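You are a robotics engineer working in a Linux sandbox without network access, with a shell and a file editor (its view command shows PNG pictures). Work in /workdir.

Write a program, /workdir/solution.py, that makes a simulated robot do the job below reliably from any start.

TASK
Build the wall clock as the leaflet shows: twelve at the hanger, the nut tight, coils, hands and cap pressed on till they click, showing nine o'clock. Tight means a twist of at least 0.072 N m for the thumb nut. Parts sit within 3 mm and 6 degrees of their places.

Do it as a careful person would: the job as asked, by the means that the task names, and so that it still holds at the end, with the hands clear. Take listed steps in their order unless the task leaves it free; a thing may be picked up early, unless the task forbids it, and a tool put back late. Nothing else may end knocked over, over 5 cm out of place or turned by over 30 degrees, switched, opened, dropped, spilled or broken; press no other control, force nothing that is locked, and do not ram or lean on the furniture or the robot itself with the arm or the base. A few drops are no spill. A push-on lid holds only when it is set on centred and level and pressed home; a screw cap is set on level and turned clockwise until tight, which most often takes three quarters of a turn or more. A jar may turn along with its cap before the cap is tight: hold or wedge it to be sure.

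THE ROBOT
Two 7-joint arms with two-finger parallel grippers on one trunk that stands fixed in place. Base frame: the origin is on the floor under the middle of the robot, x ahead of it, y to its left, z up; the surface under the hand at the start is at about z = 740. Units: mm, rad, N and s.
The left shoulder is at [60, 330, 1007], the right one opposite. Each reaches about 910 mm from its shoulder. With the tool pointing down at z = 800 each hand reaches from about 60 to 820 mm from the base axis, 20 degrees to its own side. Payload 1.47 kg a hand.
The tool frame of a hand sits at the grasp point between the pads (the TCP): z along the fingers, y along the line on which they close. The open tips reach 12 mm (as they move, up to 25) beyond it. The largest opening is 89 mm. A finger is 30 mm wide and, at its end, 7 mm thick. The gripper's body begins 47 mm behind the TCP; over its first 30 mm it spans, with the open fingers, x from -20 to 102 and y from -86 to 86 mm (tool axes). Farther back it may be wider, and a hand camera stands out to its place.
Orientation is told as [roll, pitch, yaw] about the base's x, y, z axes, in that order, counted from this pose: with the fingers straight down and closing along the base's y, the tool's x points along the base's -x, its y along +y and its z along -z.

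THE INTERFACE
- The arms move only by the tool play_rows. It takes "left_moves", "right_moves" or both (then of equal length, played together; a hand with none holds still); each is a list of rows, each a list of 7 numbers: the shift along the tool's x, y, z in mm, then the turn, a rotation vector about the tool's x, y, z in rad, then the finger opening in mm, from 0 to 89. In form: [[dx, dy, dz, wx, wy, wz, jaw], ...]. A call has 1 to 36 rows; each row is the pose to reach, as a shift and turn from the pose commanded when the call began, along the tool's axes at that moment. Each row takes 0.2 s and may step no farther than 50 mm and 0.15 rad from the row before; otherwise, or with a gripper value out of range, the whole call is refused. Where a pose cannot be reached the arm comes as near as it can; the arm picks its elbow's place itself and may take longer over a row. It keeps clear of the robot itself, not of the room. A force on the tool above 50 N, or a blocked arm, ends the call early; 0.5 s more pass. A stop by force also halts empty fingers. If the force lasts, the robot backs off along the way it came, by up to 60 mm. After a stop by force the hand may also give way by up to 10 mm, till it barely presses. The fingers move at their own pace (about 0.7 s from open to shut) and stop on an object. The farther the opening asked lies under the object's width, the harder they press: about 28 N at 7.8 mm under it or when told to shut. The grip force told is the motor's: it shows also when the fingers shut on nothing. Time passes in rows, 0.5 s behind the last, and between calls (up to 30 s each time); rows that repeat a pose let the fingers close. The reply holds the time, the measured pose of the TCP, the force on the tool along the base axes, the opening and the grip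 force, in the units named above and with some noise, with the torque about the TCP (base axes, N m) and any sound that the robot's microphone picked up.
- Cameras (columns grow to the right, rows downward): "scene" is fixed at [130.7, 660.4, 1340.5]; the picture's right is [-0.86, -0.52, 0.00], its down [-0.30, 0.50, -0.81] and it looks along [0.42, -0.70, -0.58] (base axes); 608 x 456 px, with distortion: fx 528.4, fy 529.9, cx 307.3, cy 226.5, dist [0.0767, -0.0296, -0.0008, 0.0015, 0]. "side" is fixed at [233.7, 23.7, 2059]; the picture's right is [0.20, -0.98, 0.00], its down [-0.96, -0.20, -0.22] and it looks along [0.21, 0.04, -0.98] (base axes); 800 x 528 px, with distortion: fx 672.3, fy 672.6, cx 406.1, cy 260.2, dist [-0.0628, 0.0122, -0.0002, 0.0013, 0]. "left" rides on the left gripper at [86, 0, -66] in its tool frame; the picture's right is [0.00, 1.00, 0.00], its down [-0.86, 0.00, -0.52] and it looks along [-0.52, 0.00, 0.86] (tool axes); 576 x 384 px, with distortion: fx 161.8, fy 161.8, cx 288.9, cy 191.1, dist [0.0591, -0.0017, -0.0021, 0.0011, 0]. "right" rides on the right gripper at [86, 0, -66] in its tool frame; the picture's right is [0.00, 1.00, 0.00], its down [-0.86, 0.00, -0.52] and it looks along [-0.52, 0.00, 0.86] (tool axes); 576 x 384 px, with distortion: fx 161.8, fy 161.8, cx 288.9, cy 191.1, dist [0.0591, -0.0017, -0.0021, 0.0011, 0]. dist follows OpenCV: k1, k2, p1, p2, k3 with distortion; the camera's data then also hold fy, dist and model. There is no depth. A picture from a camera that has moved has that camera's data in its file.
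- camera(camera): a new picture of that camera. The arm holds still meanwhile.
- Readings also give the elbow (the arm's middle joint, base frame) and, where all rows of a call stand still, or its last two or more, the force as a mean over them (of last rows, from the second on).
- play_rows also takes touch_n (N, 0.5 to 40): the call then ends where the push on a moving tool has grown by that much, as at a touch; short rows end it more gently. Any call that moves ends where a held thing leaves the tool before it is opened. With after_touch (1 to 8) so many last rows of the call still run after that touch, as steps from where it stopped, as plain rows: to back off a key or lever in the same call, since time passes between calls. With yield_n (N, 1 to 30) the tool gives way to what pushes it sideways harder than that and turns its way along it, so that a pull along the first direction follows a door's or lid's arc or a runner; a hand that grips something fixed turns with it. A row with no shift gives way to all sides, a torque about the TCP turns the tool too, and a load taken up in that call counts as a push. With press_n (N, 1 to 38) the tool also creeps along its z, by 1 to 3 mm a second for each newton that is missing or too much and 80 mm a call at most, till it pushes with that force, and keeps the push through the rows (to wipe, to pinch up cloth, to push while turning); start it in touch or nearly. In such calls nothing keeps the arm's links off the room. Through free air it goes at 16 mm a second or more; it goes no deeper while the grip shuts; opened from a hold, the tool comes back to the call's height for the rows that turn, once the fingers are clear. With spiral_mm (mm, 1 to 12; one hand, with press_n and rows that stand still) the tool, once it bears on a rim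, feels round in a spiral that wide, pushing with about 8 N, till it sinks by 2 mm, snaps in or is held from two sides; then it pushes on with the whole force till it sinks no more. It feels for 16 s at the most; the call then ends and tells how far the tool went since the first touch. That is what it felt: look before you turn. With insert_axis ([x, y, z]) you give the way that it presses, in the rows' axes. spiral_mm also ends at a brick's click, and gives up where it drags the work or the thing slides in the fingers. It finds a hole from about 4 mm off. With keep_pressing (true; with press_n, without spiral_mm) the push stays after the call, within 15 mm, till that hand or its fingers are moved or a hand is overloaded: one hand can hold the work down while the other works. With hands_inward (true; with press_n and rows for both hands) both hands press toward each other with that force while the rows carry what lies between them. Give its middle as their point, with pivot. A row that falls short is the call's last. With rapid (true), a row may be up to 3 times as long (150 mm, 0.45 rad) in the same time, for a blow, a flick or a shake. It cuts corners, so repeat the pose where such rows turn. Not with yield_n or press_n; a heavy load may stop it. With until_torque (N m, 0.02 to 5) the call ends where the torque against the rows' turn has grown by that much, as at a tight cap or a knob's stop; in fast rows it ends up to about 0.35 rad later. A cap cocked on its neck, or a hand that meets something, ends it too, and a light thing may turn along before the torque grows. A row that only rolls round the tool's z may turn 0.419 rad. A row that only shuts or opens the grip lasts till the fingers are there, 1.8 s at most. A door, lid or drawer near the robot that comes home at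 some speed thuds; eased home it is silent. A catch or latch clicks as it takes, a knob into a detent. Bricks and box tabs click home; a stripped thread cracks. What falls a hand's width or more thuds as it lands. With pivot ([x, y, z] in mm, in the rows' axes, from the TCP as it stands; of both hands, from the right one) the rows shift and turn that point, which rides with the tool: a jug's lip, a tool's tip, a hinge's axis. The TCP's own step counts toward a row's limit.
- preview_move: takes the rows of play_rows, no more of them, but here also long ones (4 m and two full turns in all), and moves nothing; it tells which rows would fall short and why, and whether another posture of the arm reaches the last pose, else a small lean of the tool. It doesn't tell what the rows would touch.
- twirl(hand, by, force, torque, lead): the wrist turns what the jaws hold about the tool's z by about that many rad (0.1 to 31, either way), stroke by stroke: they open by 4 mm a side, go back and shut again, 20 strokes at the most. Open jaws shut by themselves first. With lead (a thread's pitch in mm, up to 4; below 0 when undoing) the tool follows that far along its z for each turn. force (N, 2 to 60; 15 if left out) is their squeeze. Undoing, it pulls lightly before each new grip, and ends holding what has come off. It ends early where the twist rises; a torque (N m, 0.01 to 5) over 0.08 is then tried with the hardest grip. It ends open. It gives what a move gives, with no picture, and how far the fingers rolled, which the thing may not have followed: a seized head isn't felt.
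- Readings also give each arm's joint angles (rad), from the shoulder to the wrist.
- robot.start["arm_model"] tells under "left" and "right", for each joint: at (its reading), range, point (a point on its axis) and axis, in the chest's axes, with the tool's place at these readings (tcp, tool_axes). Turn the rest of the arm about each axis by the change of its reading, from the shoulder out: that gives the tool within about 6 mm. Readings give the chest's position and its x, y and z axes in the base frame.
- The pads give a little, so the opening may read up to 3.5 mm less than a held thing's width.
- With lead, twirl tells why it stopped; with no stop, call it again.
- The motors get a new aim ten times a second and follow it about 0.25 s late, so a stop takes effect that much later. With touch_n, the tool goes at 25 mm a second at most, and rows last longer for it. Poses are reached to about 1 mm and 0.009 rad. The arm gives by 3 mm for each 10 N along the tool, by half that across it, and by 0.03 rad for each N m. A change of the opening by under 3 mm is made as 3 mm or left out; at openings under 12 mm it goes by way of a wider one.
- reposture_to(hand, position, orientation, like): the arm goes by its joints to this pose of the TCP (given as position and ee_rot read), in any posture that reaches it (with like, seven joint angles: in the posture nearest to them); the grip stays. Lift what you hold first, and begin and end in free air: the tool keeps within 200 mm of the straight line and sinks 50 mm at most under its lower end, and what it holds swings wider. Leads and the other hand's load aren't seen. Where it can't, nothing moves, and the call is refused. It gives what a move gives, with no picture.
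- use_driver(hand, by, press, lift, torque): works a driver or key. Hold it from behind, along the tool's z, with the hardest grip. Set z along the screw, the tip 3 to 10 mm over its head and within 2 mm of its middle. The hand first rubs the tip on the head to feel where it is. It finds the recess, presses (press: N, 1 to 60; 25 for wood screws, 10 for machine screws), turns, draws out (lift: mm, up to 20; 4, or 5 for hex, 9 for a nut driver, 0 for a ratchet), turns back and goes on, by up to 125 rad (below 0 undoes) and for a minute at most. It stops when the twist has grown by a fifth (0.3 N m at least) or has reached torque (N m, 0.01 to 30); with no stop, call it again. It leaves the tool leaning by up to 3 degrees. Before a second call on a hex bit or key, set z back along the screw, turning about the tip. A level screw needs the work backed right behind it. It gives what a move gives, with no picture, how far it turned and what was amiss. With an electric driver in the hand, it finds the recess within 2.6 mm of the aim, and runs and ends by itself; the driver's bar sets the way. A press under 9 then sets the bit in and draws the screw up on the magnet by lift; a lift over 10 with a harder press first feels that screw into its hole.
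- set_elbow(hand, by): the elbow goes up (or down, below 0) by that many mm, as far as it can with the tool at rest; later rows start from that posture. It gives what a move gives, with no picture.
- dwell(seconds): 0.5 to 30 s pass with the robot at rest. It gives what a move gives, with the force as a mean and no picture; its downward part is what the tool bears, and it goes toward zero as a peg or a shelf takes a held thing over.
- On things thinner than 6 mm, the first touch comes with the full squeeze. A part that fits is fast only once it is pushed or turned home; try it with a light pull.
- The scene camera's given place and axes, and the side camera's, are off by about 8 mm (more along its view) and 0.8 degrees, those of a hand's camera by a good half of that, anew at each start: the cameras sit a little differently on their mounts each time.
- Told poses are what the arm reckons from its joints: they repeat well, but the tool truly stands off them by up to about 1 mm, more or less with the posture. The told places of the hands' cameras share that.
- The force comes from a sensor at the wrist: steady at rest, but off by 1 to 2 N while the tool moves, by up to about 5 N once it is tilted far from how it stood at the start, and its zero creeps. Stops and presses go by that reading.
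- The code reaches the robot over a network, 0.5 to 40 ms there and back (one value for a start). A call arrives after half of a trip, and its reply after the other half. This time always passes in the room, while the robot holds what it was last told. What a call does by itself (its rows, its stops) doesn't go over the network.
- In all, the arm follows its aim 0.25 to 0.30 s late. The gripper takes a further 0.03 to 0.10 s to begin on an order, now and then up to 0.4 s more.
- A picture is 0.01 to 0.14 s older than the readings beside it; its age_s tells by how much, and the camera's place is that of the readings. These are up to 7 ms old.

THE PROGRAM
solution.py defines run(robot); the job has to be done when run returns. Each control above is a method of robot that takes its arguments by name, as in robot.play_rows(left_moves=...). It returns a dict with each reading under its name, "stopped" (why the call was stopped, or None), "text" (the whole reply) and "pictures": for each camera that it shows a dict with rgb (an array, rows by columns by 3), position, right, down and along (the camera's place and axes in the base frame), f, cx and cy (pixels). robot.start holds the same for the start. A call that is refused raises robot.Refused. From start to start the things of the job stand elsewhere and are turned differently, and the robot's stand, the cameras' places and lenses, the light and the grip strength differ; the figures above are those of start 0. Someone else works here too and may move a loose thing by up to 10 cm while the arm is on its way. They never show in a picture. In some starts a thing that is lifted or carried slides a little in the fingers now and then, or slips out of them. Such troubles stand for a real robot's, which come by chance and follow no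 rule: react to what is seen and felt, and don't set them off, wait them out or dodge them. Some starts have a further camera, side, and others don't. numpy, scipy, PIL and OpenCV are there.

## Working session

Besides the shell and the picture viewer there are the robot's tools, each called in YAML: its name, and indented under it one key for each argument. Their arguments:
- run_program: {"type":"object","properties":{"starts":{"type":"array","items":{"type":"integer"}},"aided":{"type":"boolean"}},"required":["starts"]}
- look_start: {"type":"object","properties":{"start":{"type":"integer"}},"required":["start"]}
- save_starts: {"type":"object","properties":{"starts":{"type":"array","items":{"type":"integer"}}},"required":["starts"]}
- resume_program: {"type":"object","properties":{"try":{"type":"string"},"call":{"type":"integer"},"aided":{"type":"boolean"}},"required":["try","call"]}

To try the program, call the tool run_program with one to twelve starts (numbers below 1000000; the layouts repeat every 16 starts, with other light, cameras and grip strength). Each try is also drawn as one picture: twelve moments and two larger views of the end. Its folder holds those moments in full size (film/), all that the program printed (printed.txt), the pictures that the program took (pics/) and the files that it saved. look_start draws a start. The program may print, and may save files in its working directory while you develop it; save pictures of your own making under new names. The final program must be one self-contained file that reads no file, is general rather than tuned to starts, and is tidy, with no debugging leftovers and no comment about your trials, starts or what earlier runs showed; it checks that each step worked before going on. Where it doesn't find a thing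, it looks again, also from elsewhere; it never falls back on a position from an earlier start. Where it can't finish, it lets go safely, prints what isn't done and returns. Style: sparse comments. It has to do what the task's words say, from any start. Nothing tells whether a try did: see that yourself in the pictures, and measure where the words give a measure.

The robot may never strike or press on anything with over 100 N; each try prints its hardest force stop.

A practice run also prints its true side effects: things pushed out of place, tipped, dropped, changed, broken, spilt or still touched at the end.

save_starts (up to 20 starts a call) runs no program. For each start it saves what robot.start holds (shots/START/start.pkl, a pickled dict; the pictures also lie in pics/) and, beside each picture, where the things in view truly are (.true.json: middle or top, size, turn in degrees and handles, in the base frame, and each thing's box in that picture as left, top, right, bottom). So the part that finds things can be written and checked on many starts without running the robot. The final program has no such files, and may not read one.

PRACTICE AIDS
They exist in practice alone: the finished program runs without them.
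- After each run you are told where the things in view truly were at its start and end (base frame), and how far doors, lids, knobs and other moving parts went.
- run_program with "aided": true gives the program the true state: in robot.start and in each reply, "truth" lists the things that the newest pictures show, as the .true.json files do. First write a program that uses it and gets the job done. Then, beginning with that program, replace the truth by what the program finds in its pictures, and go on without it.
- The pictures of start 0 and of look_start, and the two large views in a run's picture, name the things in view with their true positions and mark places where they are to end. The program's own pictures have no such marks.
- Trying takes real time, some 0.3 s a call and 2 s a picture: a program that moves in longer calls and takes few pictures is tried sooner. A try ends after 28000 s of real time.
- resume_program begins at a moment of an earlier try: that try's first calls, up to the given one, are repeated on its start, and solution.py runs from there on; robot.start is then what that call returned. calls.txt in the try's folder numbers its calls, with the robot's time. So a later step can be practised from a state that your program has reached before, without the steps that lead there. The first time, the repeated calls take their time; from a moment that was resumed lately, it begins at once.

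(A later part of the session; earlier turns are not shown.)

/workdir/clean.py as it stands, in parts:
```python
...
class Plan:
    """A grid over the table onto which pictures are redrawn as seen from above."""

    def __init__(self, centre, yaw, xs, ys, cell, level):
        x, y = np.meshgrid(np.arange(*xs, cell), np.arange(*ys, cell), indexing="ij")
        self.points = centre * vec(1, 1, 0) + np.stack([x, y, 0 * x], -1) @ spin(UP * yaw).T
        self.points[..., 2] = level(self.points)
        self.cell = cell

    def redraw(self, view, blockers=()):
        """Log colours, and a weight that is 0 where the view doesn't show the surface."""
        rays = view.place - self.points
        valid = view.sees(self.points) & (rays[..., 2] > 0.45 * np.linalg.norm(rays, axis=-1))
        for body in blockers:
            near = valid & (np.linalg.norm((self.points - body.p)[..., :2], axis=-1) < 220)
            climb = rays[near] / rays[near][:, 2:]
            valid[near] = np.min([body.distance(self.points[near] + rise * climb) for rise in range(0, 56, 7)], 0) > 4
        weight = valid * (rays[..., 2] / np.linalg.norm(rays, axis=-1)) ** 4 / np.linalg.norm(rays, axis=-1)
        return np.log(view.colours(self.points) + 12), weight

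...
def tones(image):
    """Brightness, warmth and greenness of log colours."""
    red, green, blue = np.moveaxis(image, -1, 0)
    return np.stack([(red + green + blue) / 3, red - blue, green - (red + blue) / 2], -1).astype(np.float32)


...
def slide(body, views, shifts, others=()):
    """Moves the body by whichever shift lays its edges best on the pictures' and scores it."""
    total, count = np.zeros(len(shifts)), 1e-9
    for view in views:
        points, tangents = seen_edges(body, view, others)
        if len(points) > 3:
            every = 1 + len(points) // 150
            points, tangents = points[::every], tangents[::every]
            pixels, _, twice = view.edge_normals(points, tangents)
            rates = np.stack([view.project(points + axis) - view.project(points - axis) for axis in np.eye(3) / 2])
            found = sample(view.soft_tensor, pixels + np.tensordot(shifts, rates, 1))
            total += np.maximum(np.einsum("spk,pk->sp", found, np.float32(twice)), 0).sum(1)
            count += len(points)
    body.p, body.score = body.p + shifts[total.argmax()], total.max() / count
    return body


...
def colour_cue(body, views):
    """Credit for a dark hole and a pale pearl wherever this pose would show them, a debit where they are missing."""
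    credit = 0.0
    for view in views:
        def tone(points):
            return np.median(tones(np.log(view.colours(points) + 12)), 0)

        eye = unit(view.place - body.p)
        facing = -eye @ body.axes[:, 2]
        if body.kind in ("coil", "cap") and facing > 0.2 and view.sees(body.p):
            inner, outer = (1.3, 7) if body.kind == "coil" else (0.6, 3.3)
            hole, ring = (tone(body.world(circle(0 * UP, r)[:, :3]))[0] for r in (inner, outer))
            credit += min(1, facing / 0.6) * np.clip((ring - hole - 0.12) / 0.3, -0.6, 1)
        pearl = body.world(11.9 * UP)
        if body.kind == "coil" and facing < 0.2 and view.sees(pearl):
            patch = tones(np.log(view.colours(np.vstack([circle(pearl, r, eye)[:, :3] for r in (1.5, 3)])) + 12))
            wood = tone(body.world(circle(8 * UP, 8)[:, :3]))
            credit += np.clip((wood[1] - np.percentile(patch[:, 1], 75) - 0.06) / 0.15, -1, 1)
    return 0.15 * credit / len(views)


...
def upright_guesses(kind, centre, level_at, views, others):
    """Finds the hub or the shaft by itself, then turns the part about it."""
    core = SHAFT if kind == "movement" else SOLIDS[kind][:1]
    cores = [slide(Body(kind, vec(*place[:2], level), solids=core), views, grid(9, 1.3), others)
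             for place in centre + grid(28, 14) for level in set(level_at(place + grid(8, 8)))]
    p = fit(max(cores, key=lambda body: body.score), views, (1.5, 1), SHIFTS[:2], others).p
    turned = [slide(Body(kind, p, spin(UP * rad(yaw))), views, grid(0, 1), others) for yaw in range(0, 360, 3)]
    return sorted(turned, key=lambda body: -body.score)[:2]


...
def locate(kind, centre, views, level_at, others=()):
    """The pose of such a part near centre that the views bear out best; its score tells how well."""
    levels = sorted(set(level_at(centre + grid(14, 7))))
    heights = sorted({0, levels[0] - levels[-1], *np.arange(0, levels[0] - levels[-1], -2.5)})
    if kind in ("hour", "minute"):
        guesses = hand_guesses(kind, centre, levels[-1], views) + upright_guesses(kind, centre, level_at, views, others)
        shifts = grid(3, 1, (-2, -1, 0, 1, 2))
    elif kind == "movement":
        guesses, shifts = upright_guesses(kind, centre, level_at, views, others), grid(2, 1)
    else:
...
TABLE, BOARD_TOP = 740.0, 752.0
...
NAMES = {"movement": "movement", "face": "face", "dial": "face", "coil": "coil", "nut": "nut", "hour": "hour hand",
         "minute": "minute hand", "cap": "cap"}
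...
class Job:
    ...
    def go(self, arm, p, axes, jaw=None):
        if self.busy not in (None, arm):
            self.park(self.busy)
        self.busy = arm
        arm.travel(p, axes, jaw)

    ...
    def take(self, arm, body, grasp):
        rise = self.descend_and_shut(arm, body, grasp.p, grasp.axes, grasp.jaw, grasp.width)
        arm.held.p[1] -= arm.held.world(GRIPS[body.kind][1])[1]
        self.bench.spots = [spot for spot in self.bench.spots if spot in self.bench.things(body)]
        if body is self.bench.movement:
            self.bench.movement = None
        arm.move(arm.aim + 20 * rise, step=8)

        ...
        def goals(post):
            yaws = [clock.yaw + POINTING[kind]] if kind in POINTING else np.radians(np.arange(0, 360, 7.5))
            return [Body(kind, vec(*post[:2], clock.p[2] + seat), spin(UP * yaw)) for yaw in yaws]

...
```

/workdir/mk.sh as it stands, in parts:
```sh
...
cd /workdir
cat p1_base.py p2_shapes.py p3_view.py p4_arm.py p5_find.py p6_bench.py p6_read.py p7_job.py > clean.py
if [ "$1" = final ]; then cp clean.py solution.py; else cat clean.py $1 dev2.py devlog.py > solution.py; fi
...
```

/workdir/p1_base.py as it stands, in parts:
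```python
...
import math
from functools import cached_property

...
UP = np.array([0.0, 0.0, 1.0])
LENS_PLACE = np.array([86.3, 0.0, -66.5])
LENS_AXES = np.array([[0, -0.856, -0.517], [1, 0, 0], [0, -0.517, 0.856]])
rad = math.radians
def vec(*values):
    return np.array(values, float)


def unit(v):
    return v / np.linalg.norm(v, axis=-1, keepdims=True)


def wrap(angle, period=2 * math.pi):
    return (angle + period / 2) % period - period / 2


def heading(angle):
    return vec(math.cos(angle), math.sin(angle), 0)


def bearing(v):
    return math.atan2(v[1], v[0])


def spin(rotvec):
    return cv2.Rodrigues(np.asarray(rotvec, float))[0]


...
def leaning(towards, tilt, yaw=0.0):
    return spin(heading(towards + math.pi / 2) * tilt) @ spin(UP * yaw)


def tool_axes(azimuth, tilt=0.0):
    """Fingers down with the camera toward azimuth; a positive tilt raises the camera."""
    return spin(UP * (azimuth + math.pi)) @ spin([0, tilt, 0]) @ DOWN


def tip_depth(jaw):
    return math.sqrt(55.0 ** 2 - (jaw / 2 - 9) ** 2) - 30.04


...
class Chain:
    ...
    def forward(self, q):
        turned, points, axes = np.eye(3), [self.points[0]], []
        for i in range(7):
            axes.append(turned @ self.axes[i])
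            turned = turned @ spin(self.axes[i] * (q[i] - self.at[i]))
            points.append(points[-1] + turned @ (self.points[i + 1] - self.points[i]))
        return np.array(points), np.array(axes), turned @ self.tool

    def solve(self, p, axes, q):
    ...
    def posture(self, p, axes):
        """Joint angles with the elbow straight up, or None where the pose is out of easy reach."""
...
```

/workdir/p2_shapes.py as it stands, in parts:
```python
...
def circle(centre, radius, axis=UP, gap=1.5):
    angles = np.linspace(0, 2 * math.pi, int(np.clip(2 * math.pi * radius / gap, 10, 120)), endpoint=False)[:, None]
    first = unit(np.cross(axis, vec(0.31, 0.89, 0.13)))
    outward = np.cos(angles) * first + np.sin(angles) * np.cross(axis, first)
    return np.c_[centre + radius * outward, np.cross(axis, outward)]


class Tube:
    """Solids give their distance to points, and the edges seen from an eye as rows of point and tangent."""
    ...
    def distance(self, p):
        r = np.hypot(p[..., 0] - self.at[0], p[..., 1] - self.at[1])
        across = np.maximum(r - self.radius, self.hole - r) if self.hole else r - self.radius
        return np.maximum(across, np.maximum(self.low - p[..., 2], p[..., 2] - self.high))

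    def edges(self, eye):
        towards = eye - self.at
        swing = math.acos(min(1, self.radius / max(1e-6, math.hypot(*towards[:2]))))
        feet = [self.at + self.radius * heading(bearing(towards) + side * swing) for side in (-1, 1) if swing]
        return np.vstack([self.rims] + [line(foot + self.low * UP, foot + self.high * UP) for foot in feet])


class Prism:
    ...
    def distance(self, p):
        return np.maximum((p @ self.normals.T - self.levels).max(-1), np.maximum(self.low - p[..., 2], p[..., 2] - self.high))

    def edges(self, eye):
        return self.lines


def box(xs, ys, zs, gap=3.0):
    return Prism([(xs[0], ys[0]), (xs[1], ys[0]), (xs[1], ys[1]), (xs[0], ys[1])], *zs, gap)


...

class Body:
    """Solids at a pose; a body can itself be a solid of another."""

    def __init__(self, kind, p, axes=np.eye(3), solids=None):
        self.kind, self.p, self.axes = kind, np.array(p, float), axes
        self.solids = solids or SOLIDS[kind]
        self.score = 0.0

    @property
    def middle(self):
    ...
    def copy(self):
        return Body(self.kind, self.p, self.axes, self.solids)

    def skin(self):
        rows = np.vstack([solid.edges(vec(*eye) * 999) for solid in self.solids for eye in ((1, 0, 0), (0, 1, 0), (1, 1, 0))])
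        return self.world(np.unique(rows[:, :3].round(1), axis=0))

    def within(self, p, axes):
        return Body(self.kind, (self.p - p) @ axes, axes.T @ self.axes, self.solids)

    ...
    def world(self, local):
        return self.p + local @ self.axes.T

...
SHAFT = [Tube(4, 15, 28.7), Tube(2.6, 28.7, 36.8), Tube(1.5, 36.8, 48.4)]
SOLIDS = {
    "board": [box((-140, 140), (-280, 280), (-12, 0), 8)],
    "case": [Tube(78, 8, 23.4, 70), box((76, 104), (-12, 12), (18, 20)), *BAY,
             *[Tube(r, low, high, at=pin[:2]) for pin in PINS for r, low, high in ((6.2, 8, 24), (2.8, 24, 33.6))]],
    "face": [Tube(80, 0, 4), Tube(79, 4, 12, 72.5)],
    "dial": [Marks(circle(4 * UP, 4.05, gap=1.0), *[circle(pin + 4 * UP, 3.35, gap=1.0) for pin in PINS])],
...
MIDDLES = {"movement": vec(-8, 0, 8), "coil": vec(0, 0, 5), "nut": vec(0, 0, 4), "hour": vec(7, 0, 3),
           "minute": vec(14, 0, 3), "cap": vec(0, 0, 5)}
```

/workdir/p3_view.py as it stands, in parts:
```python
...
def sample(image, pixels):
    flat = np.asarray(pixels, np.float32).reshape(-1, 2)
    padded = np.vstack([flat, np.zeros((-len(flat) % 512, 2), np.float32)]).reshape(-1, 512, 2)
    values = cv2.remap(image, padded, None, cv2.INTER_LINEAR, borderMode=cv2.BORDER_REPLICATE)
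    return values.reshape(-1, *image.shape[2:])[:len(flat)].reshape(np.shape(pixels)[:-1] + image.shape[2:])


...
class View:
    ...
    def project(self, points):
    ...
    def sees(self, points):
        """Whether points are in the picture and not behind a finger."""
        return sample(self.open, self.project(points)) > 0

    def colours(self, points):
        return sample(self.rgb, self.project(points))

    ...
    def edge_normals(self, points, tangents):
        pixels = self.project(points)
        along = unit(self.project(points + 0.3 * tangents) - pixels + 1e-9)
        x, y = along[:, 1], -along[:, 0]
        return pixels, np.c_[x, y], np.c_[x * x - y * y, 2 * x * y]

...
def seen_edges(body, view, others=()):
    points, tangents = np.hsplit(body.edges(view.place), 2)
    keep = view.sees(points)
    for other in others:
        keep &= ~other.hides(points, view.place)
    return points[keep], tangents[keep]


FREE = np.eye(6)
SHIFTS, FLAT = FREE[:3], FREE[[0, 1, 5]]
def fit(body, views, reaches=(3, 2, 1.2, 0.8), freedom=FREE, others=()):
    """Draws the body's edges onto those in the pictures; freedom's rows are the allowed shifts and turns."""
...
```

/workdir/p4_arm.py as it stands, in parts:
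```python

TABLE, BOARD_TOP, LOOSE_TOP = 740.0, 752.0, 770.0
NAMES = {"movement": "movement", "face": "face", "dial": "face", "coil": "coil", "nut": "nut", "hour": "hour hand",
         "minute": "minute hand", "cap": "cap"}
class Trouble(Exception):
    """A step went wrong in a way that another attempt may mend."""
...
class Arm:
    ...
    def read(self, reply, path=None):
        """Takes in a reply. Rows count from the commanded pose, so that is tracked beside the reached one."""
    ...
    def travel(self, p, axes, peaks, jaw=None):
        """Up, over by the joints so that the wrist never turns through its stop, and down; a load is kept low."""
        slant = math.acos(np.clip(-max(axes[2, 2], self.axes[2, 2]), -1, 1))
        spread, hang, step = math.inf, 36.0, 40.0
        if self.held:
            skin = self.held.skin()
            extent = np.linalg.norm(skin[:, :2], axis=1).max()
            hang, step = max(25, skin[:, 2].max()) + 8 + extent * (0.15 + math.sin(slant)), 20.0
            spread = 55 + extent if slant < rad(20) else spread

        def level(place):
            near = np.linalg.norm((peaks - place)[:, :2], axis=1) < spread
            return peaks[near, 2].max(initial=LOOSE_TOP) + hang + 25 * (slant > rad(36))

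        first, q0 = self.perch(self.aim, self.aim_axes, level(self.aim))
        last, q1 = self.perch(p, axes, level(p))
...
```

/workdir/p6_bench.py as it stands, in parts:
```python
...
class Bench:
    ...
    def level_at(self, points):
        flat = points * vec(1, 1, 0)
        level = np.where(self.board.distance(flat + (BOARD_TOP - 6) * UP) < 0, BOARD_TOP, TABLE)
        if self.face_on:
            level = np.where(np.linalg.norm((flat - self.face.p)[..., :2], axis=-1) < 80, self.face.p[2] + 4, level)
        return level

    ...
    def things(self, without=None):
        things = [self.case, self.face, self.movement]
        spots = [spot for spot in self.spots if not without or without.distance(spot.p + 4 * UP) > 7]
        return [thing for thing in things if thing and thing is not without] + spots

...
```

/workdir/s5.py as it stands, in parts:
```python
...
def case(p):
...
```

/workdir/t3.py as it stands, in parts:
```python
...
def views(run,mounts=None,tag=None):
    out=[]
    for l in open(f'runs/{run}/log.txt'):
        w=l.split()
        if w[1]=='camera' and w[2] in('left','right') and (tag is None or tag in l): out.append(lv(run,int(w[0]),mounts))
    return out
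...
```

View /workdir/v/a.png

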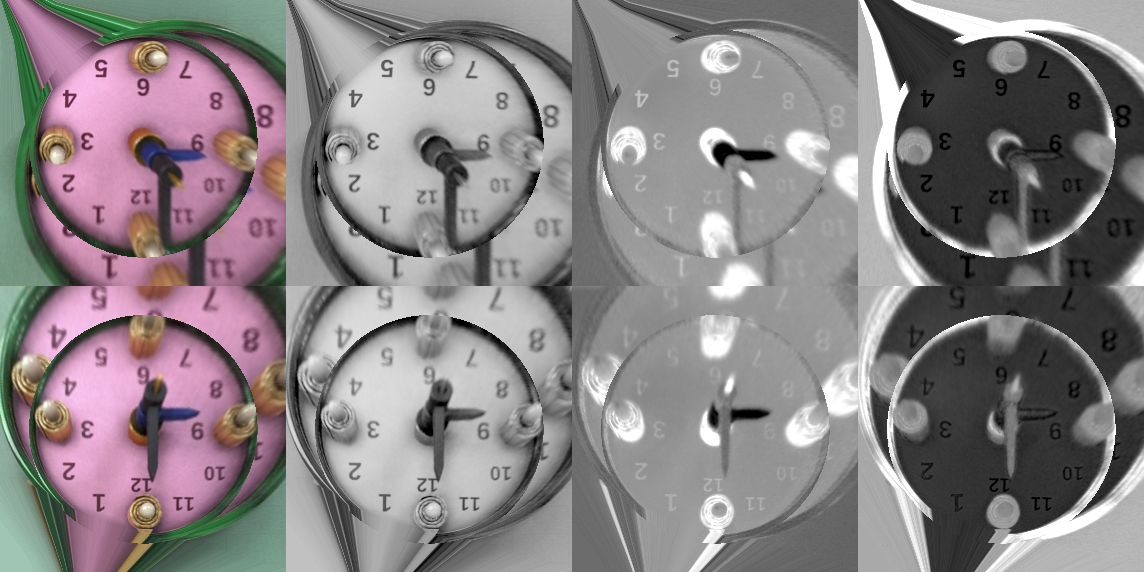

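```bash
cd /workdir && cat > p5_find.py <<'EOF'


class Plan:
    """A grid over the table onto which pictures are redrawn as seen from above."""

    def __init__(self, centre, yaw, xs, ys, cell, level):
        x, y = np.meshgrid(np.arange(*xs, cell), np.arange(*ys, cell), indexing="ij")
        self.points = centre * vec(1, 1, 0) + np.stack([x, y, 0 * x], -1) @ spin(UP * yaw).T
        self.points[..., 2] = level(self.points)
        self.cell = cell

    def redraw(self, view, blockers=()):
        """Log colours, and a weight that is 0 where the view doesn't show the surface."""
        rays = view.place - self.points
        valid = view.sees(self.points) & (rays[..., 2] > 0.45 * np.linalg.norm(rays, axis=-1))
        for body in blockers:
            near = valid & (apart(self.points, body.p) < 260)
            climb = rays[near] / rays[near][:, 2:]
            valid[near] = np.min([body.distance(self.points[near] + rise * climb) for rise in range(0, 56, 5)], 0) > 4
        weight = valid * (rays[..., 2] / np.linalg.norm(rays, axis=-1)) ** 4 / np.linalg.norm(rays, axis=-1)
        return np.log(view.colours(self.points) + 12), weight

    def blend(self, views):
        drawn = [self.redraw(view) for view in views]
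        total = sum(weight for _, weight in drawn)
        return sum(image * weight[..., None] for image, weight in drawn) / (total[..., None] + 1e-12), total > 0

    def largest(self, mask, close=5):
        mask = cv2.morphologyEx(mask.astype(np.uint8), cv2.MORPH_CLOSE, np.ones((close, close)))
        count, labels, stats, _ = cv2.connectedComponentsWithStats(cv2.morphologyEx(mask, cv2.MORPH_OPEN, np.ones((3, 3))))
        return self.points[labels == 1 + stats[1:, 4].argmax()] if count > 1 else np.zeros((0, 3))


def tones(image):
    """Brightness, warmth and greenness of log colours."""
    red, green, blue = np.moveaxis(image, -1, 0)
    return np.stack([(red + green + blue) / 3, red - blue, green - (red + blue) / 2], -1).astype(np.float32)


def contrast(image, valid, cell, gains):
    """How far each cell's tones stand off the surface around it, those tones, and that surface's."""
    nearest = ndimage.distance_transform_edt(~valid, return_distances=False, return_indices=True)
    rough = cv2.GaussianBlur(image * valid[..., None], (0, 0), 8 / cell) / (
        cv2.GaussianBlur(valid.astype(np.float32), (0, 0), 8 / cell)[..., None] + 1e-9)
    filled = np.where(valid[..., None], image, rough[tuple(nearest)])
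    coded = np.uint8(np.clip((filled - 2.4) * 78, 0, 255))
    ground = tones(cv2.medianBlur(coded, int(24 / cell) * 2 + 1) / 78 + 2.4)
    seen = cv2.GaussianBlur(tones(filled), (0, 0), 0.7)
    gap = np.linalg.norm((seen - ground) * gains, axis=-1)
    for axis in (0, 1):
        stride, length = round(9 / cell), seen.shape[axis]
        stripe = np.median([np.take(seen, np.clip(np.arange(length) + k * stride, 0, length - 1), axis) for k in range(-7, 8)], 0)
        gap = np.minimum(gap, np.linalg.norm((seen - stripe) * gains, axis=-1) * 1.2)
    return gap, seen, ground


# Darkness, least warmth, contrast 5 to 10 mm out, and darkness of the middle.
LOOKS = {"coil": (-0.22, 0.3, 0.45, -0.05), "nut": (-0.48, 0.62, 0.56, -0.8), "cap": (-0.13, 0.17, 0.17, 0.05),
         "hour": (-0.6, -0.8, 0.55, -0.8), "minute": (-0.85, 0.08, 0.4, -0.85)}


class Spot(Body):
    """Something small that lies there, and how unlike each kind of part it looks."""

    def __init__(self, p, look=None):
        super().__init__("spot", p)
        self.unlike = {kind: 2.5 if look is None else np.linalg.norm(np.subtract(look, usual) / vec(0.15, 0.17, 0.1, 0.25))
                       for kind, usual in LOOKS.items()}


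def find_spots(plan, views, blockers, least=0.14):
    """On the clock's face only colour counts, so that its numerals aren't taken for things."""
    on_face = plan.points[..., 2] > LOOSE_TOP
    gains = np.where(on_face[..., None], vec(0, 1.2, 2.2), vec(1, 1.5, 2))
    total, stand, seen, offs = np.full(on_face.shape, 1e-12), 0, 0, 0
    for view in views:
        image, weight = plan.redraw(view, blockers)
        if not weight.any():
            continue
        gap, tone, ground = contrast(image, weight > 0, plan.cell, gains)
        weight = weight * cv2.erode(np.uint8(weight > 0), np.ones((3, 3)))
        total, stand = total + weight, stand + weight * np.minimum(gap, 0.6)
        seen, offs = seen + weight[..., None] * tone, offs + weight[..., None] * (tone - ground)
    stand, seen, offs = stand / total, seen / total[..., None], offs / total[..., None]
    smooth = cv2.GaussianBlur(stand, (0, 0), 4 / plan.cell)
    peaks = (smooth == ndimage.maximum_filter(smooth, int(11 / plan.cell) * 2 + 1)) & (smooth > least)
    spots = []
    for index in map(tuple, np.argwhere(peaks)):
        weight = stand ** 2 * (apart(plan.points, plan.points[index]) < 13)
        p = (plan.points * weight[..., None]).sum((0, 1)) / weight.sum()
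        away = apart(plan.points, p)
        disc, ring = away < 8, (away > 5) & (away < 10)
        look = (np.percentile(offs[disc, 0], 25), np.percentile(seen[disc, 1], 20), np.median(stand[ring]),
                np.median(offs[away < 3, 0]))
        spots.append(Spot(vec(*p[:2], plan.points[index][2] - 4), None if on_face[index] else look))
    return spots


def slide(body, views, shifts, others=()):
    """Moves the body by whichever shift lays its edges best on the pictures' and scores it."""
    total, count = np.zeros(len(shifts)), 1e-9
    for view in views:
        points, tangents = seen_edges(body, view, others)
        if len(points) > 3:
            every = 1 + len(points) // 150
            points, tangents = points[::every], tangents[::every]
            pixels, _, twice = view.edge_normals(points, tangents)
            rates = np.stack([view.project(points + axis) - view.project(points - axis) for axis in np.eye(3) / 2])
            found = sample(view.soft_tensor, pixels + np.tensordot(shifts, rates, 1))
            total += np.maximum(np.einsum("spk,pk->sp", found, np.float32(twice)), 0).sum(1)
            count += len(points)
    body.p, body.score = body.p + shifts[total.argmax()], total.max() / count
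    return body


def best_of(bodies):
    return max(bodies, key=lambda body: body.score)


def grid(span, step, heights=(0,)):
    steps = np.arange(-span, span + 0.01, step)
    return vec(*[(x, y, z) for x in steps for y in steps for z in heights if math.hypot(x, y) <= 1.1 * span])


def resting(kind, axes, centre, level):
    body = Body(kind, 0 * UP, axes)
    body.p = vec(*(centre - body.middle)[:2], level - body.skin()[:, 2].min())
    return body


def tipped_axes(tilts, around):
    return [leaning(towards, rad(tilt)) for tilt in tilts
            for towards in np.linspace(0, 2 * math.pi, 1 + int(around * math.sin(rad(tilt))), endpoint=False)]


def colour_cue(body, views):
    """Credit for a dark hole and a pale pearl wherever this pose would show them, a debit where they are missing."""
    def tone(view, points):
        return tones(np.log(view.colours(points) + 12))

    credit = 0.0
    for view in views:
        eye = unit(view.place - body.p)
        facing = -eye @ body.axes[:, 2]
        if body.kind in ("coil", "cap") and facing > 0.2 and view.sees(body.p):
            radii = (1.3, 7) if body.kind == "coil" else (0.6, 3.3)
            hole, ring = (np.median(tone(view, body.world(circle(0 * UP, r)[:, :3]))[:, 0]) for r in radii)
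            credit += min(1, facing / 0.6) * np.clip((ring - hole - 0.12) / 0.3, -0.6, 1)
        pearl = body.world(11.9 * UP)
        if body.kind == "coil" and facing < 0.2 and view.sees(pearl):
            patch = tone(view, np.vstack([circle(pearl, r, eye)[:, :3] for r in (1.5, 3)]))
            wood = tone(view, body.world(circle(8 * UP, 8)[:, :3]))
            credit += np.clip((np.median(wood[:, 1]) - np.percentile(patch[:, 1], 75) - 0.06) / 0.15, -1, 1)
    return 0.15 * credit / len(views)


def colour_mask(kind, view, around):
    """The pixels that are blue, for the hour hand, or else black."""
    tone = tones(np.log(view.rgb + 12))
    light, warm, green = np.moveaxis(tone, -1, 0)
    ground = np.percentile(sample(light, view.project(around)), 60)
    return np.uint8(warm < -0.45 if kind == "hour" else (light < ground - 0.55) & (abs(warm) < 0.45) & (green > -0.17))


def hand_guesses(kind, centre, views):
    """Carves the clock hand out of the space by the views, and lays the model along it either way round."""
    cells = centre + np.stack(np.meshgrid(*[np.arange(-48, 48, 1.5)] * 2, np.arange(-11, 45, 1.5)), -1)
    hits, misses = np.zeros((2, *cells.shape[:3]))
    for view in views:
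        pixels = view.project(cells)
        shown = sample(view.open, pixels) > 0
        hit = sample(colour_mask(kind, view, centre + grid(30, 5)), pixels) > 0
        hits, misses = hits + (shown & hit), misses + (shown & ~hit)
    guesses = []
    for share in (9, 2.6):
        labels, _ = ndimage.label((hits >= 2) & (hits > share * misses), np.ones((3, 3, 3)))
        near = labels[(apart(cells, centre) < 14) & (labels > 0)]
        if len(near) < 20:
            continue
        cloud = cells[labels == np.bincount(near).argmax()]
        along = np.linalg.svd(cloud - cloud.mean(0), full_matrices=False)[2][0]
        for way, roll in itertools.product((along, -along), (0, 25, -25, 60, -60, 100, -100, 150, -150, 180)):
            hub = cloud.mean(0) + way * (np.percentile((cloud - cloud.mean(0)) @ way, 2) + 6)
            side = unit(np.cross(UP, way))
            axes = np.c_[way, side, np.cross(way, side)] @ spin(vec(rad(roll), 0, 0))
            guesses.append(Body(kind, hub - 3 * axes[:, 2], axes))
    return guesses


def box_guesses(centre, views):
    """Poses of the movement, however it lies, whose box casts outlines like the black patches in the views."""
    ways = vec(*[heading(k * math.pi / 8)[:2] for k in range(16)])
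    outlines, across, through = [], 1e-6 * np.eye(3), 1e-6 * centre
    for view in views:
        mask = cv2.morphologyEx(colour_mask("movement", view, centre + grid(80, 10)) * view.open, cv2.MORPH_OPEN, np.ones((7, 7)))
        labels = cv2.connectedComponents(mask)[1]
        near = sample(np.float32(labels), view.project(centre + grid(30, 3, (5, 20))).round()).astype(int)
        if near.any():
            reach = (np.argwhere(labels == np.bincount(near[near > 0]).argmax())[:, ::-1] @ ways.T).max(0)
            ray = view.rays(reach @ ways / 8)
            off_ray = np.eye(3) - np.outer(ray, ray)
            outlines.append((view, reach))
            across, through = across + off_ray, through + off_ray @ view.place
    if len(outlines) < 2:
        return []
    middle = np.linalg.solve(across, through)
    turns = Rotation.random(4000, 0).as_matrix()
    corners = middle + vec(*itertools.product((-27.5, 27.5), (-27.5, 27.5), (-7.5, 7.5))) @ turns.transpose(0, 2, 1)
    misfit = sum(np.abs((view.project(corners) @ ways.T).max(1) - reach).sum(1) for view, reach in outlines)
    alike = [turns[k] @ spin(vec(flip, 0, 0)) @ spin(UP * quarter * math.pi / 2)
             for k in np.argsort(misfit)[:3] for flip in (0, math.pi) for quarter in range(4)]
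    return [fit(Body("movement", middle - axes @ MIDDLES["movement"], axes), views, (6, 4, 3)) for axes in alike]


def upright_guesses(kind, centre, bench, views):
    """Finds the hub or the shaft by itself, then turns the part about it."""
    core, others = SHAFT if kind == "movement" else SOLIDS[kind][:1], bench.screens()
    cores = [slide(Body(kind, vec(*place[:2], level), solids=core), views, grid(9, 1.3), others)
             for place in centre + grid(28, 14) for level in set(bench.level_at(place + grid(8, 8)))]
    p = fit(best_of(cores), views, (1.5, 1), SHIFTS[:2], others).p
    turned = [slide(Body(kind, p, spin(UP * rad(yaw))), views, grid(0, 1), others) for yaw in range(0, 360, 3)]
    return sorted(turned, key=lambda body: -body.score)[:2]


def settle(body, views, freedom, others):
    fit(body, views, (2.5, 1.8, 1.2), freedom, others)
    again = slide(body.copy(), views, grid(1.5, 0.5, (-1, -0.5, 0, 0.5, 1) if freedom[:, 2].any() else (0,)), others)
    return best_of(fit(one, views, (1.2, 0.8, 0.8), freedom, others) for one in (body, again))


def locate(kind, centre, bench, views):
    """The pose of such a part near centre that the views bear out best; its score tells how well."""
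    others, levels = bench.screens(), bench.level_at(centre + grid(14, 7))
    low, top = max(levels.min(), bench.level_at(centre) - 12), min(levels.max(), bench.level_at(centre) + 12)
    centre = vec(*centre[:2], top)
    if kind == "movement":
        guesses, shifts = upright_guesses(kind, centre, bench, views) + box_guesses(centre, views), grid(2, 1, (-1, 0, 1))
    elif kind in POINTING:
        guesses = hand_guesses(kind, centre, views) + upright_guesses(kind, centre, bench, views)
        shifts = grid(3, 1, (-2, -1, 0, 1, 2))
    else:
        tilts = {"coil": (0, 20, 40, 90, 120, 140, 160), "nut": (0, 20, 40, 65, 90), "cap": (0, 180)}[kind]
        guesses = [resting(kind, axes, centre, top) for axes in tipped_axes(tilts, 15)]
        shifts = grid(9, 1.3, {low - top, *np.arange(0, low - top, -2.5)})
    for body in guesses:
        slide(body, views, shifts, others)
        body.score += colour_cue(body, views)
    guesses.sort(key=lambda body: -body.score)
    fitted = [settle(body.copy(), views, SHIFTS if kind == "cap" else FREE, others) for body in guesses[:6]]
    if kind == "cap":
        middle = best_of(fitted).middle
        fitted = [fit(Body(kind, middle - 5 * axes[:, 2], axes), views, (0.8, 0.8), SHIFTS, others)
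                  for axes in tipped_axes(range(60, 181, 15), 20)]
    fitted = [body for body in fitted if body.tilt > LEVEL or body.p[2] > bench.level_at(body.middle) + 3]
    for guess in sorted(guesses, key=lambda body: body.tilt > 0.3)[:3 if kind in ("movement", *POINTING) else 1]:
        for level in set(bench.level_at(guess.middle + grid(3, 3))):
            flat = slide(Body(kind, vec(*guess.p[:2], level), spin(UP * guess.yaw)), views, grid(4, 0.8), others)
            flat = settle(flat, views, FLAT, others)
            flat.score = fit(flat.copy(), views, (0.8, 0.8), SHIFTS, others).score + 0.025
            fitted.append(flat)
    for body in fitted:
        gap = bench.support(body.skin()).min()
        body.score += colour_cue(body, views) - 0.03 * max(0, gap - 0.8, -gap - 1.5)
    return best_of(fitted)
EOF
cat > fix2.py <<'EOF'
s=open('p1_base.py').read()
s=s.replace('''def heading(angle):''','''def apart(a, b):
    """The distance between points as seen from above."""
    return np.linalg.norm((a - b)[..., :2], axis=-1)


def heading(angle):''')
open('p1_base.py','w').write(s)
s=open('p2_shapes.py').read()
s=s.replace('''           "minute": vec(14, 0, 3), "cap": vec(0, 0, 5)}
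''','''           "minute": vec(14, 0, 3), "cap": vec(0, 0, 5)}
POINTING = {"hour": math.pi / 2, "minute": 0.0}
LEVEL = rad(9)
''')
open('p2_shapes.py','w').write(s)
s=open('p4_arm.py').read()
s=s.replace("TABLE, BOARD_TOP, LOOSE_TOP = 740.0, 752.0, 770.0","TABLE, BOARD_TOP, LOOSE_TOP, SHAFT_TOP = 740.0, 752.0, 770.0, 809.0")
s=s.replace("spread, hang, step = math.inf, 36.0, 40.0","spread, floor, hang, step = math.inf, SHAFT_TOP, 36.0, 40.0")
s=s.replace("hang, step = max(25, skin[:, 2].max()) + 8 + extent * (0.15 + math.sin(slant)), 20.0","floor, step = LOOSE_TOP, 20.0\n            hang = max(25, skin[:, 2].max()) + 8 + extent * (0.15 + math.sin(slant))")
s=s.replace("""            near = np.linalg.norm((peaks - place)[:, :2], axis=1) < spread
            return peaks[near, 2].max(initial=LOOSE_TOP) + hang""","""            return peaks[apart(peaks, place) < spread, 2].max(initial=floor) + hang""")
open('p4_arm.py','w').write(s)
EOF
python3 fix2.py; grep -n "floor" p4_arm.py
```

```text
106:        spread, floor, hang, step = math.inf, SHAFT_TOP, 36.0, 40.0
110:            floor, step = LOOSE_TOP, 20.0
115:            return peaks[apart(peaks, place) < spread, 2].max(initial=floor) + hang + 25 * (slant > rad(36))
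```

```bash
cd /workdir && cat > p6_bench.py <<'EOF'


CASE_FLOOR, FACE_SEAT = 8.0, 24.0
CASE_PLACE, NEST_PLACE = vec(-35, 0, 0), vec(0, 195, 10)
STANDS = ([box((x - 5, x + 5), (143, 247), (0, 10), 50) for x in (-40, 40)] + [Tube(76, 0, CASE_FLOOR, at=CASE_PLACE[:2])]
          + [Tube(7, 0, high, at=(x, side * y)) for x, y, high in ((-100.5, 51.5, 17), (7, 71.5, 17), (57, 17, 26)) for side in (1, -1)])
BACKDROP = [box((0, 500), (-700, 700), (-100, 700), 999)]
SIDE_WALL = [box((-700, 700), (-900, -610), (-20, 900), 999)]


def hand_points(jaw, closed, spare):
    """Points on the gripper in its tool frame, and the room that each needs."""
    half, tip = jaw / 2, tip_depth(closed)
    blocks = [((-15, 15), (half, half + 7 + spare), (tip - 11, tip), 5, 1.0),
              ((-15, 15), (half, half + 14), (tip - 40, tip - 13), 10, 2 + spare / 2),
              ((-18, 18), (half, half + 25), (-47, tip - 40), 15, 6),
              ((-20, 20), (0, 86), (-77, -47), 15, 8),
              ((35, 102), (0, 30), (-85, -47), 17, 8),
              ((0, 0), (0, 0), (-250, -100), 38, 50)]
    rows = []
    for *spans, gap, need in blocks:
        ticks = [np.linspace(low, high, 1 + math.ceil((high - low) / gap)) for low, high in spans]
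        rows += [(x, side * y, z, need) for x in ticks[0] for y in ticks[1] for z in ticks[2] for side in (1, -1)]
    rows = np.array(rows)
    return rows[:, :3], rows[:, 3]


class Bench:
    """What is known to stand on the table."""

    def __init__(self):
        self.board = self.case = self.face = self.movement = None
        self.movement_in = self.face_on = False
        self.spots = []

    def level_at(self, points):
        on_board = self.board.distance(points * vec(1, 1, 0) + (BOARD_TOP - 6) * UP) < 0
        inside = FACE_SEAT + 4 if self.face_on else CASE_FLOOR
        return np.where(apart(points, self.case.p) < 78, BOARD_TOP + inside, np.where(on_board, BOARD_TOP, TABLE))

    def surroundings(self):
        board = self.board
        leaflet = Body("leaflet", board.world(vec(182, 0, -12)), board.axes @ spin([0, rad(28), 0]), BACKDROP)
        return [Body("stands", board.p, board.axes, STANDS + SIDE_WALL), leaflet]

    def big_things(self):
        return [thing for thing in (self.case, self.face, self.movement) if thing]

    def screens(self, place):
        """What may hide a part at this place from a camera."""
        return [self.board] + [thing for thing in (self.case, self.face) if apart(thing.p, place) < 130]

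    def peaks(self):
        return np.vstack([np.zeros((0, 3))] + [thing.skin() for thing in self.big_things()])

    def other_spots(self, body):
        return [spot for spot in self.spots if not body or body.distance(spot.p + 4 * UP) > 7]

    def support(self, points, things=None):
        """The distance from each point to the table, the board and what is fixed there, and to these things."""
        room = points[:, 2] - TABLE
        for body in (self.board, *self.surroundings()):
            room = np.minimum(room, body.distance(points))
        for body in (self.case, self.face) if things is None else things:
            near = np.linalg.norm(points - body.p, axis=-1) < (80 if body.kind == "spot" else 170)
            if near.any():
                room[near] = np.minimum(room[near], body.distance(points[near]))
        return room

    def room(self, points, without=None):
        return self.support(points, [thing for thing in self.big_things() if thing is not without] + self.other_spots(without))

    def hand_fits(self, p, axes, jaw, closed, spare, without=None, margin=0.0):
        points, needs = hand_points(jaw, closed, spare)
        return bool((self.room(p + points @ axes.T, without) >= needs + margin).all())

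    def arm_fits(self, arm, p, axes):
        q = arm.chain.posture(p, axes)
        if q is None or arm.chain.posture(p + 45 * UP, axes) is None:
            return False
        joints = arm.chain.forward(q)[0]
        links = joints[4] + np.linspace(0, 1, 4)[:, None] * (joints[3] - joints[4])
        return self.room(links).min() > 68

    def vantage(self, arm, target, azimuth, farther=1.0):
        """A pose whose camera looks at the target from that side, as low and near as the room allows."""
        sight = spin([0, rad(-10), 0]) @ LENS_AXES[:, 2]
        choices = [tool_axes(azimuth + rad(turn), rad(tilt)) for turn in range(0, 360, 15) for tilt in (-25, -12, 0, 15, 30)]
        for slant, distance in ((48, 105), (38, 125), (45, 160), (22, 135), (25, 175), (40, 220), (10, 200)):
            way = leaning(azimuth, rad(slant))[:, 2]
            for axes in sorted(choices, key=lambda axes: axes @ sight @ way):
                if axes @ sight @ way > -math.cos(rad(27)):
                    break
                p = target + farther * distance * way - axes @ LENS_PLACE
                if self.hand_fits(p - 10 * UP, axes, 89, arm.jaw, 4, margin=8) and self.arm_fits(arm, p, axes):
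                    return p, axes
        return None

    def stages(self, arms, size):
        """Free places where a part can be laid down and taken again, the best first."""
        local = vec(*[(x, y, 0) for x in range(-230, 111, 15) for y in range(-280, 101, 15)])
        rim = np.minimum(140 - np.abs(local[:, 0]), 280 - np.abs(local[:, 1]))
        places = self.board.world(local)
        places[:, 2] = self.level_at(places)
        things = self.big_things() + self.surroundings() + self.spots
        free = np.min([apart(places, self.case.p) - 90] + [body.distance(places + 3 * UP) for body in things], 0)
        reach = np.array([apart(places, arm.shoulder) for arm in arms])
        usable = (np.minimum(free, np.abs(rim)) > size + 4) & (reach.min(0) > 330) & (reach.max(0) < 690)
        merit = (np.minimum(free, size + 35) + np.minimum(np.abs(rim), size + 20) - 15 * (rim < 0)
                 - 0.4 * np.maximum(reach.max(0) - 640, 0) - 0.03 * apart(places, arms[-1].p))
        chosen = []
        for place in places[usable][np.argsort(-merit[usable])]:
            if all(apart(place, other) > 28 for other in chosen):
                chosen.append(place)
        return chosen[:8]


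# The width between the pads, the point of the part that lies between them, and how far the tips reach below it.
GRIPS = {"movement": (8.0, vec(0, 0, 23.5), 5.5), "coil": (21.0, vec(0, 0, 4), 1.0), "nut": (21.6, vec(0, 0, 3.8), 2.0),
         "hour": (13.8, vec(0, 0, 3.4), 1.4), "minute": (11.8, vec(0, 0, 3.4), 1.0), "cap": (12.8, vec(0, 0, 5), 3.4)}
BOX_GRIP = (55.5, vec(-8, 0, 7.5), 3.0)
LAY_TILTS = np.radians(np.arange(-30, 71, 5))
LAY_UPS = np.array([tool_axes(0, tilt)[2] for tilt in LAY_TILTS])


def grip_of(body):
    """The movement is taken by its bushing, unless it has fallen over."""
    return BOX_GRIP if body.kind == "movement" and body.tilt > rad(45) else GRIPS[body.kind]


class Grasp:
    def __init__(self, body, axes, across, depth, spare):
        self.width, point, _ = grip_of(body)
        self.body, self.axes, self.spare, self.jaw = body, axes, spare, self.width + 6 + 1.5 * spare
        self.p = body.world(point) - axes @ vec(across, 0, tip_depth(self.width) - depth)
        self.held = body.within(self.p, axes)

    def fits(self, bench):
        clear = self.held.distance(hand_points(self.jaw, self.width, 0)[0]).min() > 0.8
        return clear and bench.hand_fits(self.p, self.axes, self.jaw, self.width, self.spare, self.body)


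def tool_for(held, goal):
    """The tool's pose that brings the held part to the goal's."""
    tool = goal.axes @ held.axes.T
    return goal.p - tool @ held.p, tool


def closing_lines(body):
    flat = [heading(rad(angle)) for angle in range(0, 180, 15)]
    if grip_of(body) is BOX_GRIP:
        lines = list(body.axes.T[:2])
    elif body.kind in POINTING:
        lines = [body.axes[:, 1]]
        if 0.15 < abs(lines[0][2]) < 0.55:
            lines.append(unit(lines[0] * vec(1, 1, 0)))
    elif body.tilt < LEVEL or body.tilt > math.pi - LEVEL:
        lines = flat
    else:
        lines = [spin(body.axes[:, 2] * rad(turn)) @ unit(np.cross(body.axes[:, 2], UP)) for turn in (0, 20, -20, 40, -40)]
        lines += flat[::2] if body.kind == "cap" else []
    return lines + [-one for one in lines]


def pitched(closing, tilt):
    down = unit(closing * closing[2] - UP)
    return np.c_[np.cross(closing, down), closing, down] @ spin([0, tilt, 0])


def lay_costs(held, width):
    """For each tilt of the tool: how badly the part would be laid down, and how far it would fall."""
    corners = vec((15, 0, tip_depth(width)), (-15, 0, tip_depth(width)))
    lean = np.degrees(np.arccos(np.clip(LAY_UPS @ held.axes[:, 2], -1, 1)))
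    fall = np.maximum((held.skin() @ LAY_UPS.T).min(0) - (corners @ LAY_UPS.T).min(0) + 1.2, 0)
    too_far = np.maximum(fall - (4 if held.kind == "cap" else 8), 0)
    return lean + 30 * (lean > 35) + 1.5 * fall + 20 * too_far + 0.1 * np.abs(np.degrees(LAY_TILTS)), fall


def plan_fitting(bench, arm, body, goals):
    """An upright grasp with which the arm can take the part and bring it to one of the goals."""
    if body.tilt > LEVEL:
        return None
    outward, pointing = bearing(body.p - arm.shoulder), 3 * (body.kind in POINTING)
    choices = [pitched(closing, 0) for closing in closing_lines(body)]
    choices.sort(key=lambda axes: abs(wrap(bearing(axes[:, 0]) - outward)) - pointing * axes[:, 0] @ body.axes[:, 0])
    choices = [axes for axes in choices if bench.arm_fits(arm, Grasp(body, axes, 0, 2, 1).p, axes)]
    for spare, across, axes in itertools.product((4, 1), (0, 7.5, -7.5), choices):
        grasp = Grasp(body, axes, across, grip_of(body)[2], spare)
        if grasp.fits(bench) and seat_for(bench, arm, grasp.held, goals, body):
            return grasp
    return None


def seat_for(bench, arm, held, goals, without=None):
    """Of the poses in which the part may end, the one that is handiest for the arm."""
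    poses = [(*tool_for(held, goal), goal) for goal in goals]
    poses.sort(key=lambda pose: abs(wrap(bearing(pose[1][:, 0]) - bearing(pose[0] - arm.shoulder))))
    width = GRIPS[held.kind][0]
    for p, axes, goal in poses:
        if bench.hand_fits(p, axes, width + 6, width, 0, without, -0.5) and bench.arm_fits(arm, p, axes):
            return goal
    return None


def plan_ferry(bench, arms, body):
    """The arm and grasp that take the part up so that it can be laid down as upright as possible."""
    options = []
    for closing, tilt in itertools.product(closing_lines(body), (0, 15, -15, 30, -30, 45, 60, 70)):
        axes, askew = pitched(closing, rad(tilt)), math.degrees(math.asin(abs(closing[2])))
        able = [arm for arm in arms if askew < 45 and bench.arm_fits(arm, Grasp(body, axes, 0, -2, 1).p, axes)]
        for arm, across, depth in itertools.product(able, (0, 4, -4, 7, -7, 10, -10), (0.5, 2, 3.2, 5, 7, 9)):
            grasp = Grasp(body, axes, across, depth, 1)
            cost = lay_costs(grasp.held, grasp.width)[0].min() + 0.15 * abs(tilt) + 0.4 * askew + 0.3 * abs(across)
            cost += 5 * (arm.side == "right") - depth + 12 * (depth < 2)
            options += [(cost, arm, axes, across, depth, 4), (cost + 8, arm, axes, across, depth, 1)]
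    for _, arm, *choice in sorted(options, key=lambda option: option[0]):
        grasp = Grasp(body, *choice)
        if grasp.fits(bench):
            return arm, grasp
    return None, None


def plan_laying(bench, arm, stages):
    """The tool's pose that lays the held part on a free place."""
    held, width = arm.held, arm.held_width
    costs, falls = lay_costs(held, width)
    for k in np.argsort(costs):
        for stage, turn in itertools.product(stages, (0, 30, -30, 60, -60, 90, -90, 120, -120, 150, -150)):
            axes = tool_axes(bearing(stage - arm.shoulder) + rad(turn), LAY_TILTS[k])
            p = stage - axes @ held.middle
            p[2] = stage[2] + falls[k] - (held.skin() @ axes[2]).min()
            if bench.hand_fits(p, axes, width + 12, width, 3) and bench.arm_fits(arm, p, axes):
                return p, axes
    return None


def plan_pinch(bench, arm, goal):
    """A pinch on the face's rim that the arm can make where the face lies and where it is to go."""
    face = bench.face
    for angle, side in itertools.product((90, 70, 110, 45, 135, -90, -70, -110, -45, -135, 180, 0), (1, -1)):
        outward = face.axes @ heading(rad(angle))
        axes = np.c_[side * np.cross(outward, face.axes[:, 2]), -side * outward, -face.axes[:, 2]]
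        p = face.p + 76 * outward + (5.2 + tip_depth(8)) * face.axes[:, 2]
        poses = (p, axes), tool_for(face.within(p, axes), goal)
        if all(bench.hand_fits(*pose, 26, 8, 1, face) and bench.arm_fits(arm, *pose) for pose in poses):
            return p, axes
    raise Trouble("the fingers can't get at the face")
EOF
cat > p6_read.py <<'EOF'


def rough_face(centre, views):
    """Where the face lies, flat or aslant, by its rim."""
    guesses = [slide(Body("face", vec(*centre[:2], 766 + 80 * math.hypot(*axes[:2, 2])), axes), views,
                     grid(18, 2, range(-28, 25, 4))) for axes in tipped_axes((0, 9, 18, 27, 36), 36)]
    return best_of(fit(face, views, (3, 2, 1.2, 1)) for face in sorted(guesses, key=lambda face: -face.score)[:4])


def read_overview(bench, views):
    """Finds the board, the case, the face and the movement; tells whether the first three are in sight."""
    plan = Plan(vec(0, 0, 0), 0, (280, 960), (-420, 580), 3.0, lambda points: BOARD_TOP)
    image, valid = plan.blend(views)
    tone = tones(image)
    light, warm, green = np.moveaxis(tone - np.median(tone[valid], 0), -1, 0)
    cells = plan.largest(valid & (green - warm / 2 > 0.2) & (green > 0.05), 15)
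    if len(cells) * plan.cell ** 2 < 0.5 * 280 * 560:
        return False
    centre, sides, angle = cv2.minAreaRect(np.float32(cells[:, :2]))
    board = Body("board", vec(*centre, BOARD_TOP), spin(UP * wrap(rad(angle + 90 * (sides[0] > sides[1])), math.pi)))
    bench.board = fit(slide(board, views, grid(12, 2)), views, freedom=FLAT)
    local = (plan.points - board.p) @ board.axes
    near = valid & (np.abs(local[..., 0] + 70) < 255) & (np.abs(local[..., 1]) < 420)
    pink = plan.largest(near & (green < -0.17))
    if len(pink) * plan.cell ** 2 < 6000:
        return False
    if bench.face_on:
        bench.face.p = vec(*pink.mean(0)[:2], BOARD_TOP + FACE_SEAT)
        bench.case.p = slide(bench.face, views, grid(18, 2)).p - FACE_SEAT * UP
        return True
    bench.face = rough_face(pink.mean(0), views)
    if not bench.case or apart(bench.face.p, board.world(CASE_PLACE)) > 165:
        cases = [Body("case", board.world(CASE_PLACE), spin(UP * rad(yaw))) for yaw in range(0, 360, 6)]
        bench.case = fit(best_of(slide(case, views, grid(14, 2)) for case in cases), views, freedom=FLAT)
    if not bench.movement_in:
        ground = np.median(light[valid & (np.abs(local[..., :2]) < (136, 276)).all(-1)])
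        dark = near & (light < ground - 0.4) & (warm < 0.1) & (green < 0.1) & (apart(plan.points, bench.face.p) > 88)
        lump = plan.largest(cv2.morphologyEx(np.uint8(dark), cv2.MORPH_OPEN, np.ones((7, 7))))
        bench.movement = Body("movement", lump.mean(0), solids=[Tube(45, 0, 56)]) if len(lump) else None
    return True


def blockers(bench):
    """The big things, whose images would otherwise be taken for small ones."""
    ring = [Tube(81, -FACE_SEAT, 12, 72), box((70, 106), (-14, 14), (-FACE_SEAT, -3), 50)]
    return [Body("clock", bench.face.p, bench.face.axes, ring + bench.face.solids[2:]), *bench.surroundings()]


def read_survey(bench, views):
    plan = Plan(bench.board.p, bench.board.yaw, (-370, 180), (-460, 400), 1.5, lambda points: bench.level_at(points) + 4)
    if bench.face_on:
        bench.spots = find_spots(plan, views, blockers(bench))


def update_spots(bench, views, kind, place):
    """Renews the spots around a place from close views, and gives the one there that looks most like this kind."""
    plan = Plan(place, bench.board.yaw, (-70, 70), (-70, 70), 1.0, lambda points: bench.level_at(points) + 4)
    fresh = [spot for spot in find_spots(plan, views, blockers(bench)) if apart(spot.p, place) < 52]
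    bench.spots = [spot for spot in bench.spots if apart(spot.p, place) > 48] + fresh
    fresh = [spot for spot in fresh if spot.unlike[kind] < 6]
    return min(fresh, key=lambda spot: spot.unlike[kind] + apart(spot.p, place) / 12).p if fresh else None


def identify(bench, kind, place, views):
    body = locate(kind, place, bench, views)
    if kind == "coil" and body.score < locate("nut", place, bench, views).score:
        return None
    return body if body.score > (0.26 if kind == "cap" else 0.4) else None


def find_dial(face, views):
    """The face's pose by its holes, with twelve at the gold mark on its rim."""
    rough = fit(slide(face.copy(), views, grid(12, 1.5, (-4, -2, 0, 2, 4))), views)
    angles = np.radians(np.arange(360))
    ring = rough.world(vec(*[radius * heading(angle) + 12.5 * UP for angle in angles for radius in (73.5, 75.5)]))
    warmth = np.ma.array([tones(np.log(view.colours(ring) + 12))[:, 1] for view in views], mask=[~view.sees(ring) for view in views])
    warmth = np.ma.median(warmth, 0).filled(-1).reshape(-1, 2).min(1)
    twelve = angles[ndimage.uniform_filter1d(warmth, 5, mode="wrap").argmax()]
    guesses = [Body("dial", rough.p, rough.axes @ spin(UP * (twelve + rad(turn)))) for turn in range(-4, 5)]
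    return fit(best_of(slide(dial, views, grid(4, 0.8, (-2, 0, 2))) for dial in guesses), views, (2, 1.5, 1, 0.8))


def hinge(body, point, axis):
    return np.r_[np.cross(axis, body.middle - point), axis]


def held_as_seen(body, view):
    """How the part lies in the fingers, where it can have sunk and turned but hardly shifted."""
    kind, sinks = body.kind, np.arange(-12, 3, 0.4)[:, None] * UP
    if kind == "dial":
        seen = fit(body.copy(), [view], (3, 2, 1.2, 0.8, 0.8))
    else:
        turning, point = kind in (*POINTING, "movement"), body.world(GRIPS[kind][1])
        turns = np.radians(np.arange(-14, 15, 2)) if turning else [0]
        seen = best_of(slide(Body(kind, body.p, spin(UP * turn) @ body.axes), [view], sinks) for turn in turns)
        hinges = [hinge(seen, point, axis) for axis in (UP, view.tool[:, 1]) if turning]
        fit(seen, [view], (1.5, 1, 0.8), np.array([FREE[2], np.r_[view.tool[:, 1], 0, 0, 0], *hinges]))
    if seen.score < 0.25 or np.linalg.norm(seen.p - body.p) > (7 if kind == "movement" else 2.8) or seen.tilt > rad(6):
        raise Trouble(f"the {NAMES[kind]} has slid in the fingers")
    if kind in ("dial", "movement"):
        return seen
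    return Body(kind, vec(*body.p[:2], seen.p[2]), spin(UP * seen.yaw))


def on_post(kind, seat, views, clock):
    """The pose over its seat that would suit the part best; its score tells whether the part is there."""
    yaws = np.radians(np.arange(0, 360, 4)) if kind in POINTING else [0]
    rises = np.arange(-1, 10, 0.5)[:, None] * UP
    body = best_of(slide(Body(kind, seat, spin(UP * yaw)), views, rises, [clock]) for yaw in yaws)
    return fit(body, views, (1.5, 1, 0.8), np.array([FREE[2], hinge(body, seat, UP)]), [clock])
EOF
cat > fix3.py <<'EOF'
s=open('p2_shapes.py').read()
s=s.replace('''    def skin(self):
        rows = np.vstack([solid.edges(vec(*eye) * 999) for solid in self.solids for eye in ((1, 0, 0), (0, 1, 0), (1, 1, 0))])
        return self.world(np.unique(rows[:, :3].round(1), axis=0))
''','''    def skin(self):
        return self.world(skin_of(tuple(self.solids)))
''')
s=s.replace('''class Body:
''','''@lru_cache(64)
def skin_of(solids):
    rows = np.vstack([solid.edges(vec(*eye) * 999) for solid in solids for eye in ((1, 0, 0), (0, 1, 0), (1, 1, 0))])
    return np.unique(rows[:, :3].round(1), axis=0)


class Body:
''')
open('p2_shapes.py','w').write(s)
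s=open('p1_base.py').read()
s=s.replace("from functools import cached_property","from functools import cached_property, lru_cache")
open('p1_base.py','w').write(s)
s=open('p5_find.py').read()
s=s.replace("SOLIDS[kind][:1], bench.screens()","SOLIDS[kind][:1], bench.screens(centre)").replace("others, levels = bench.screens(), ","others, levels = bench.screens(centre), ")
open('p5_find.py','w').write(s)
EOF
python3 fix3.py
```

```text
(no output)
```

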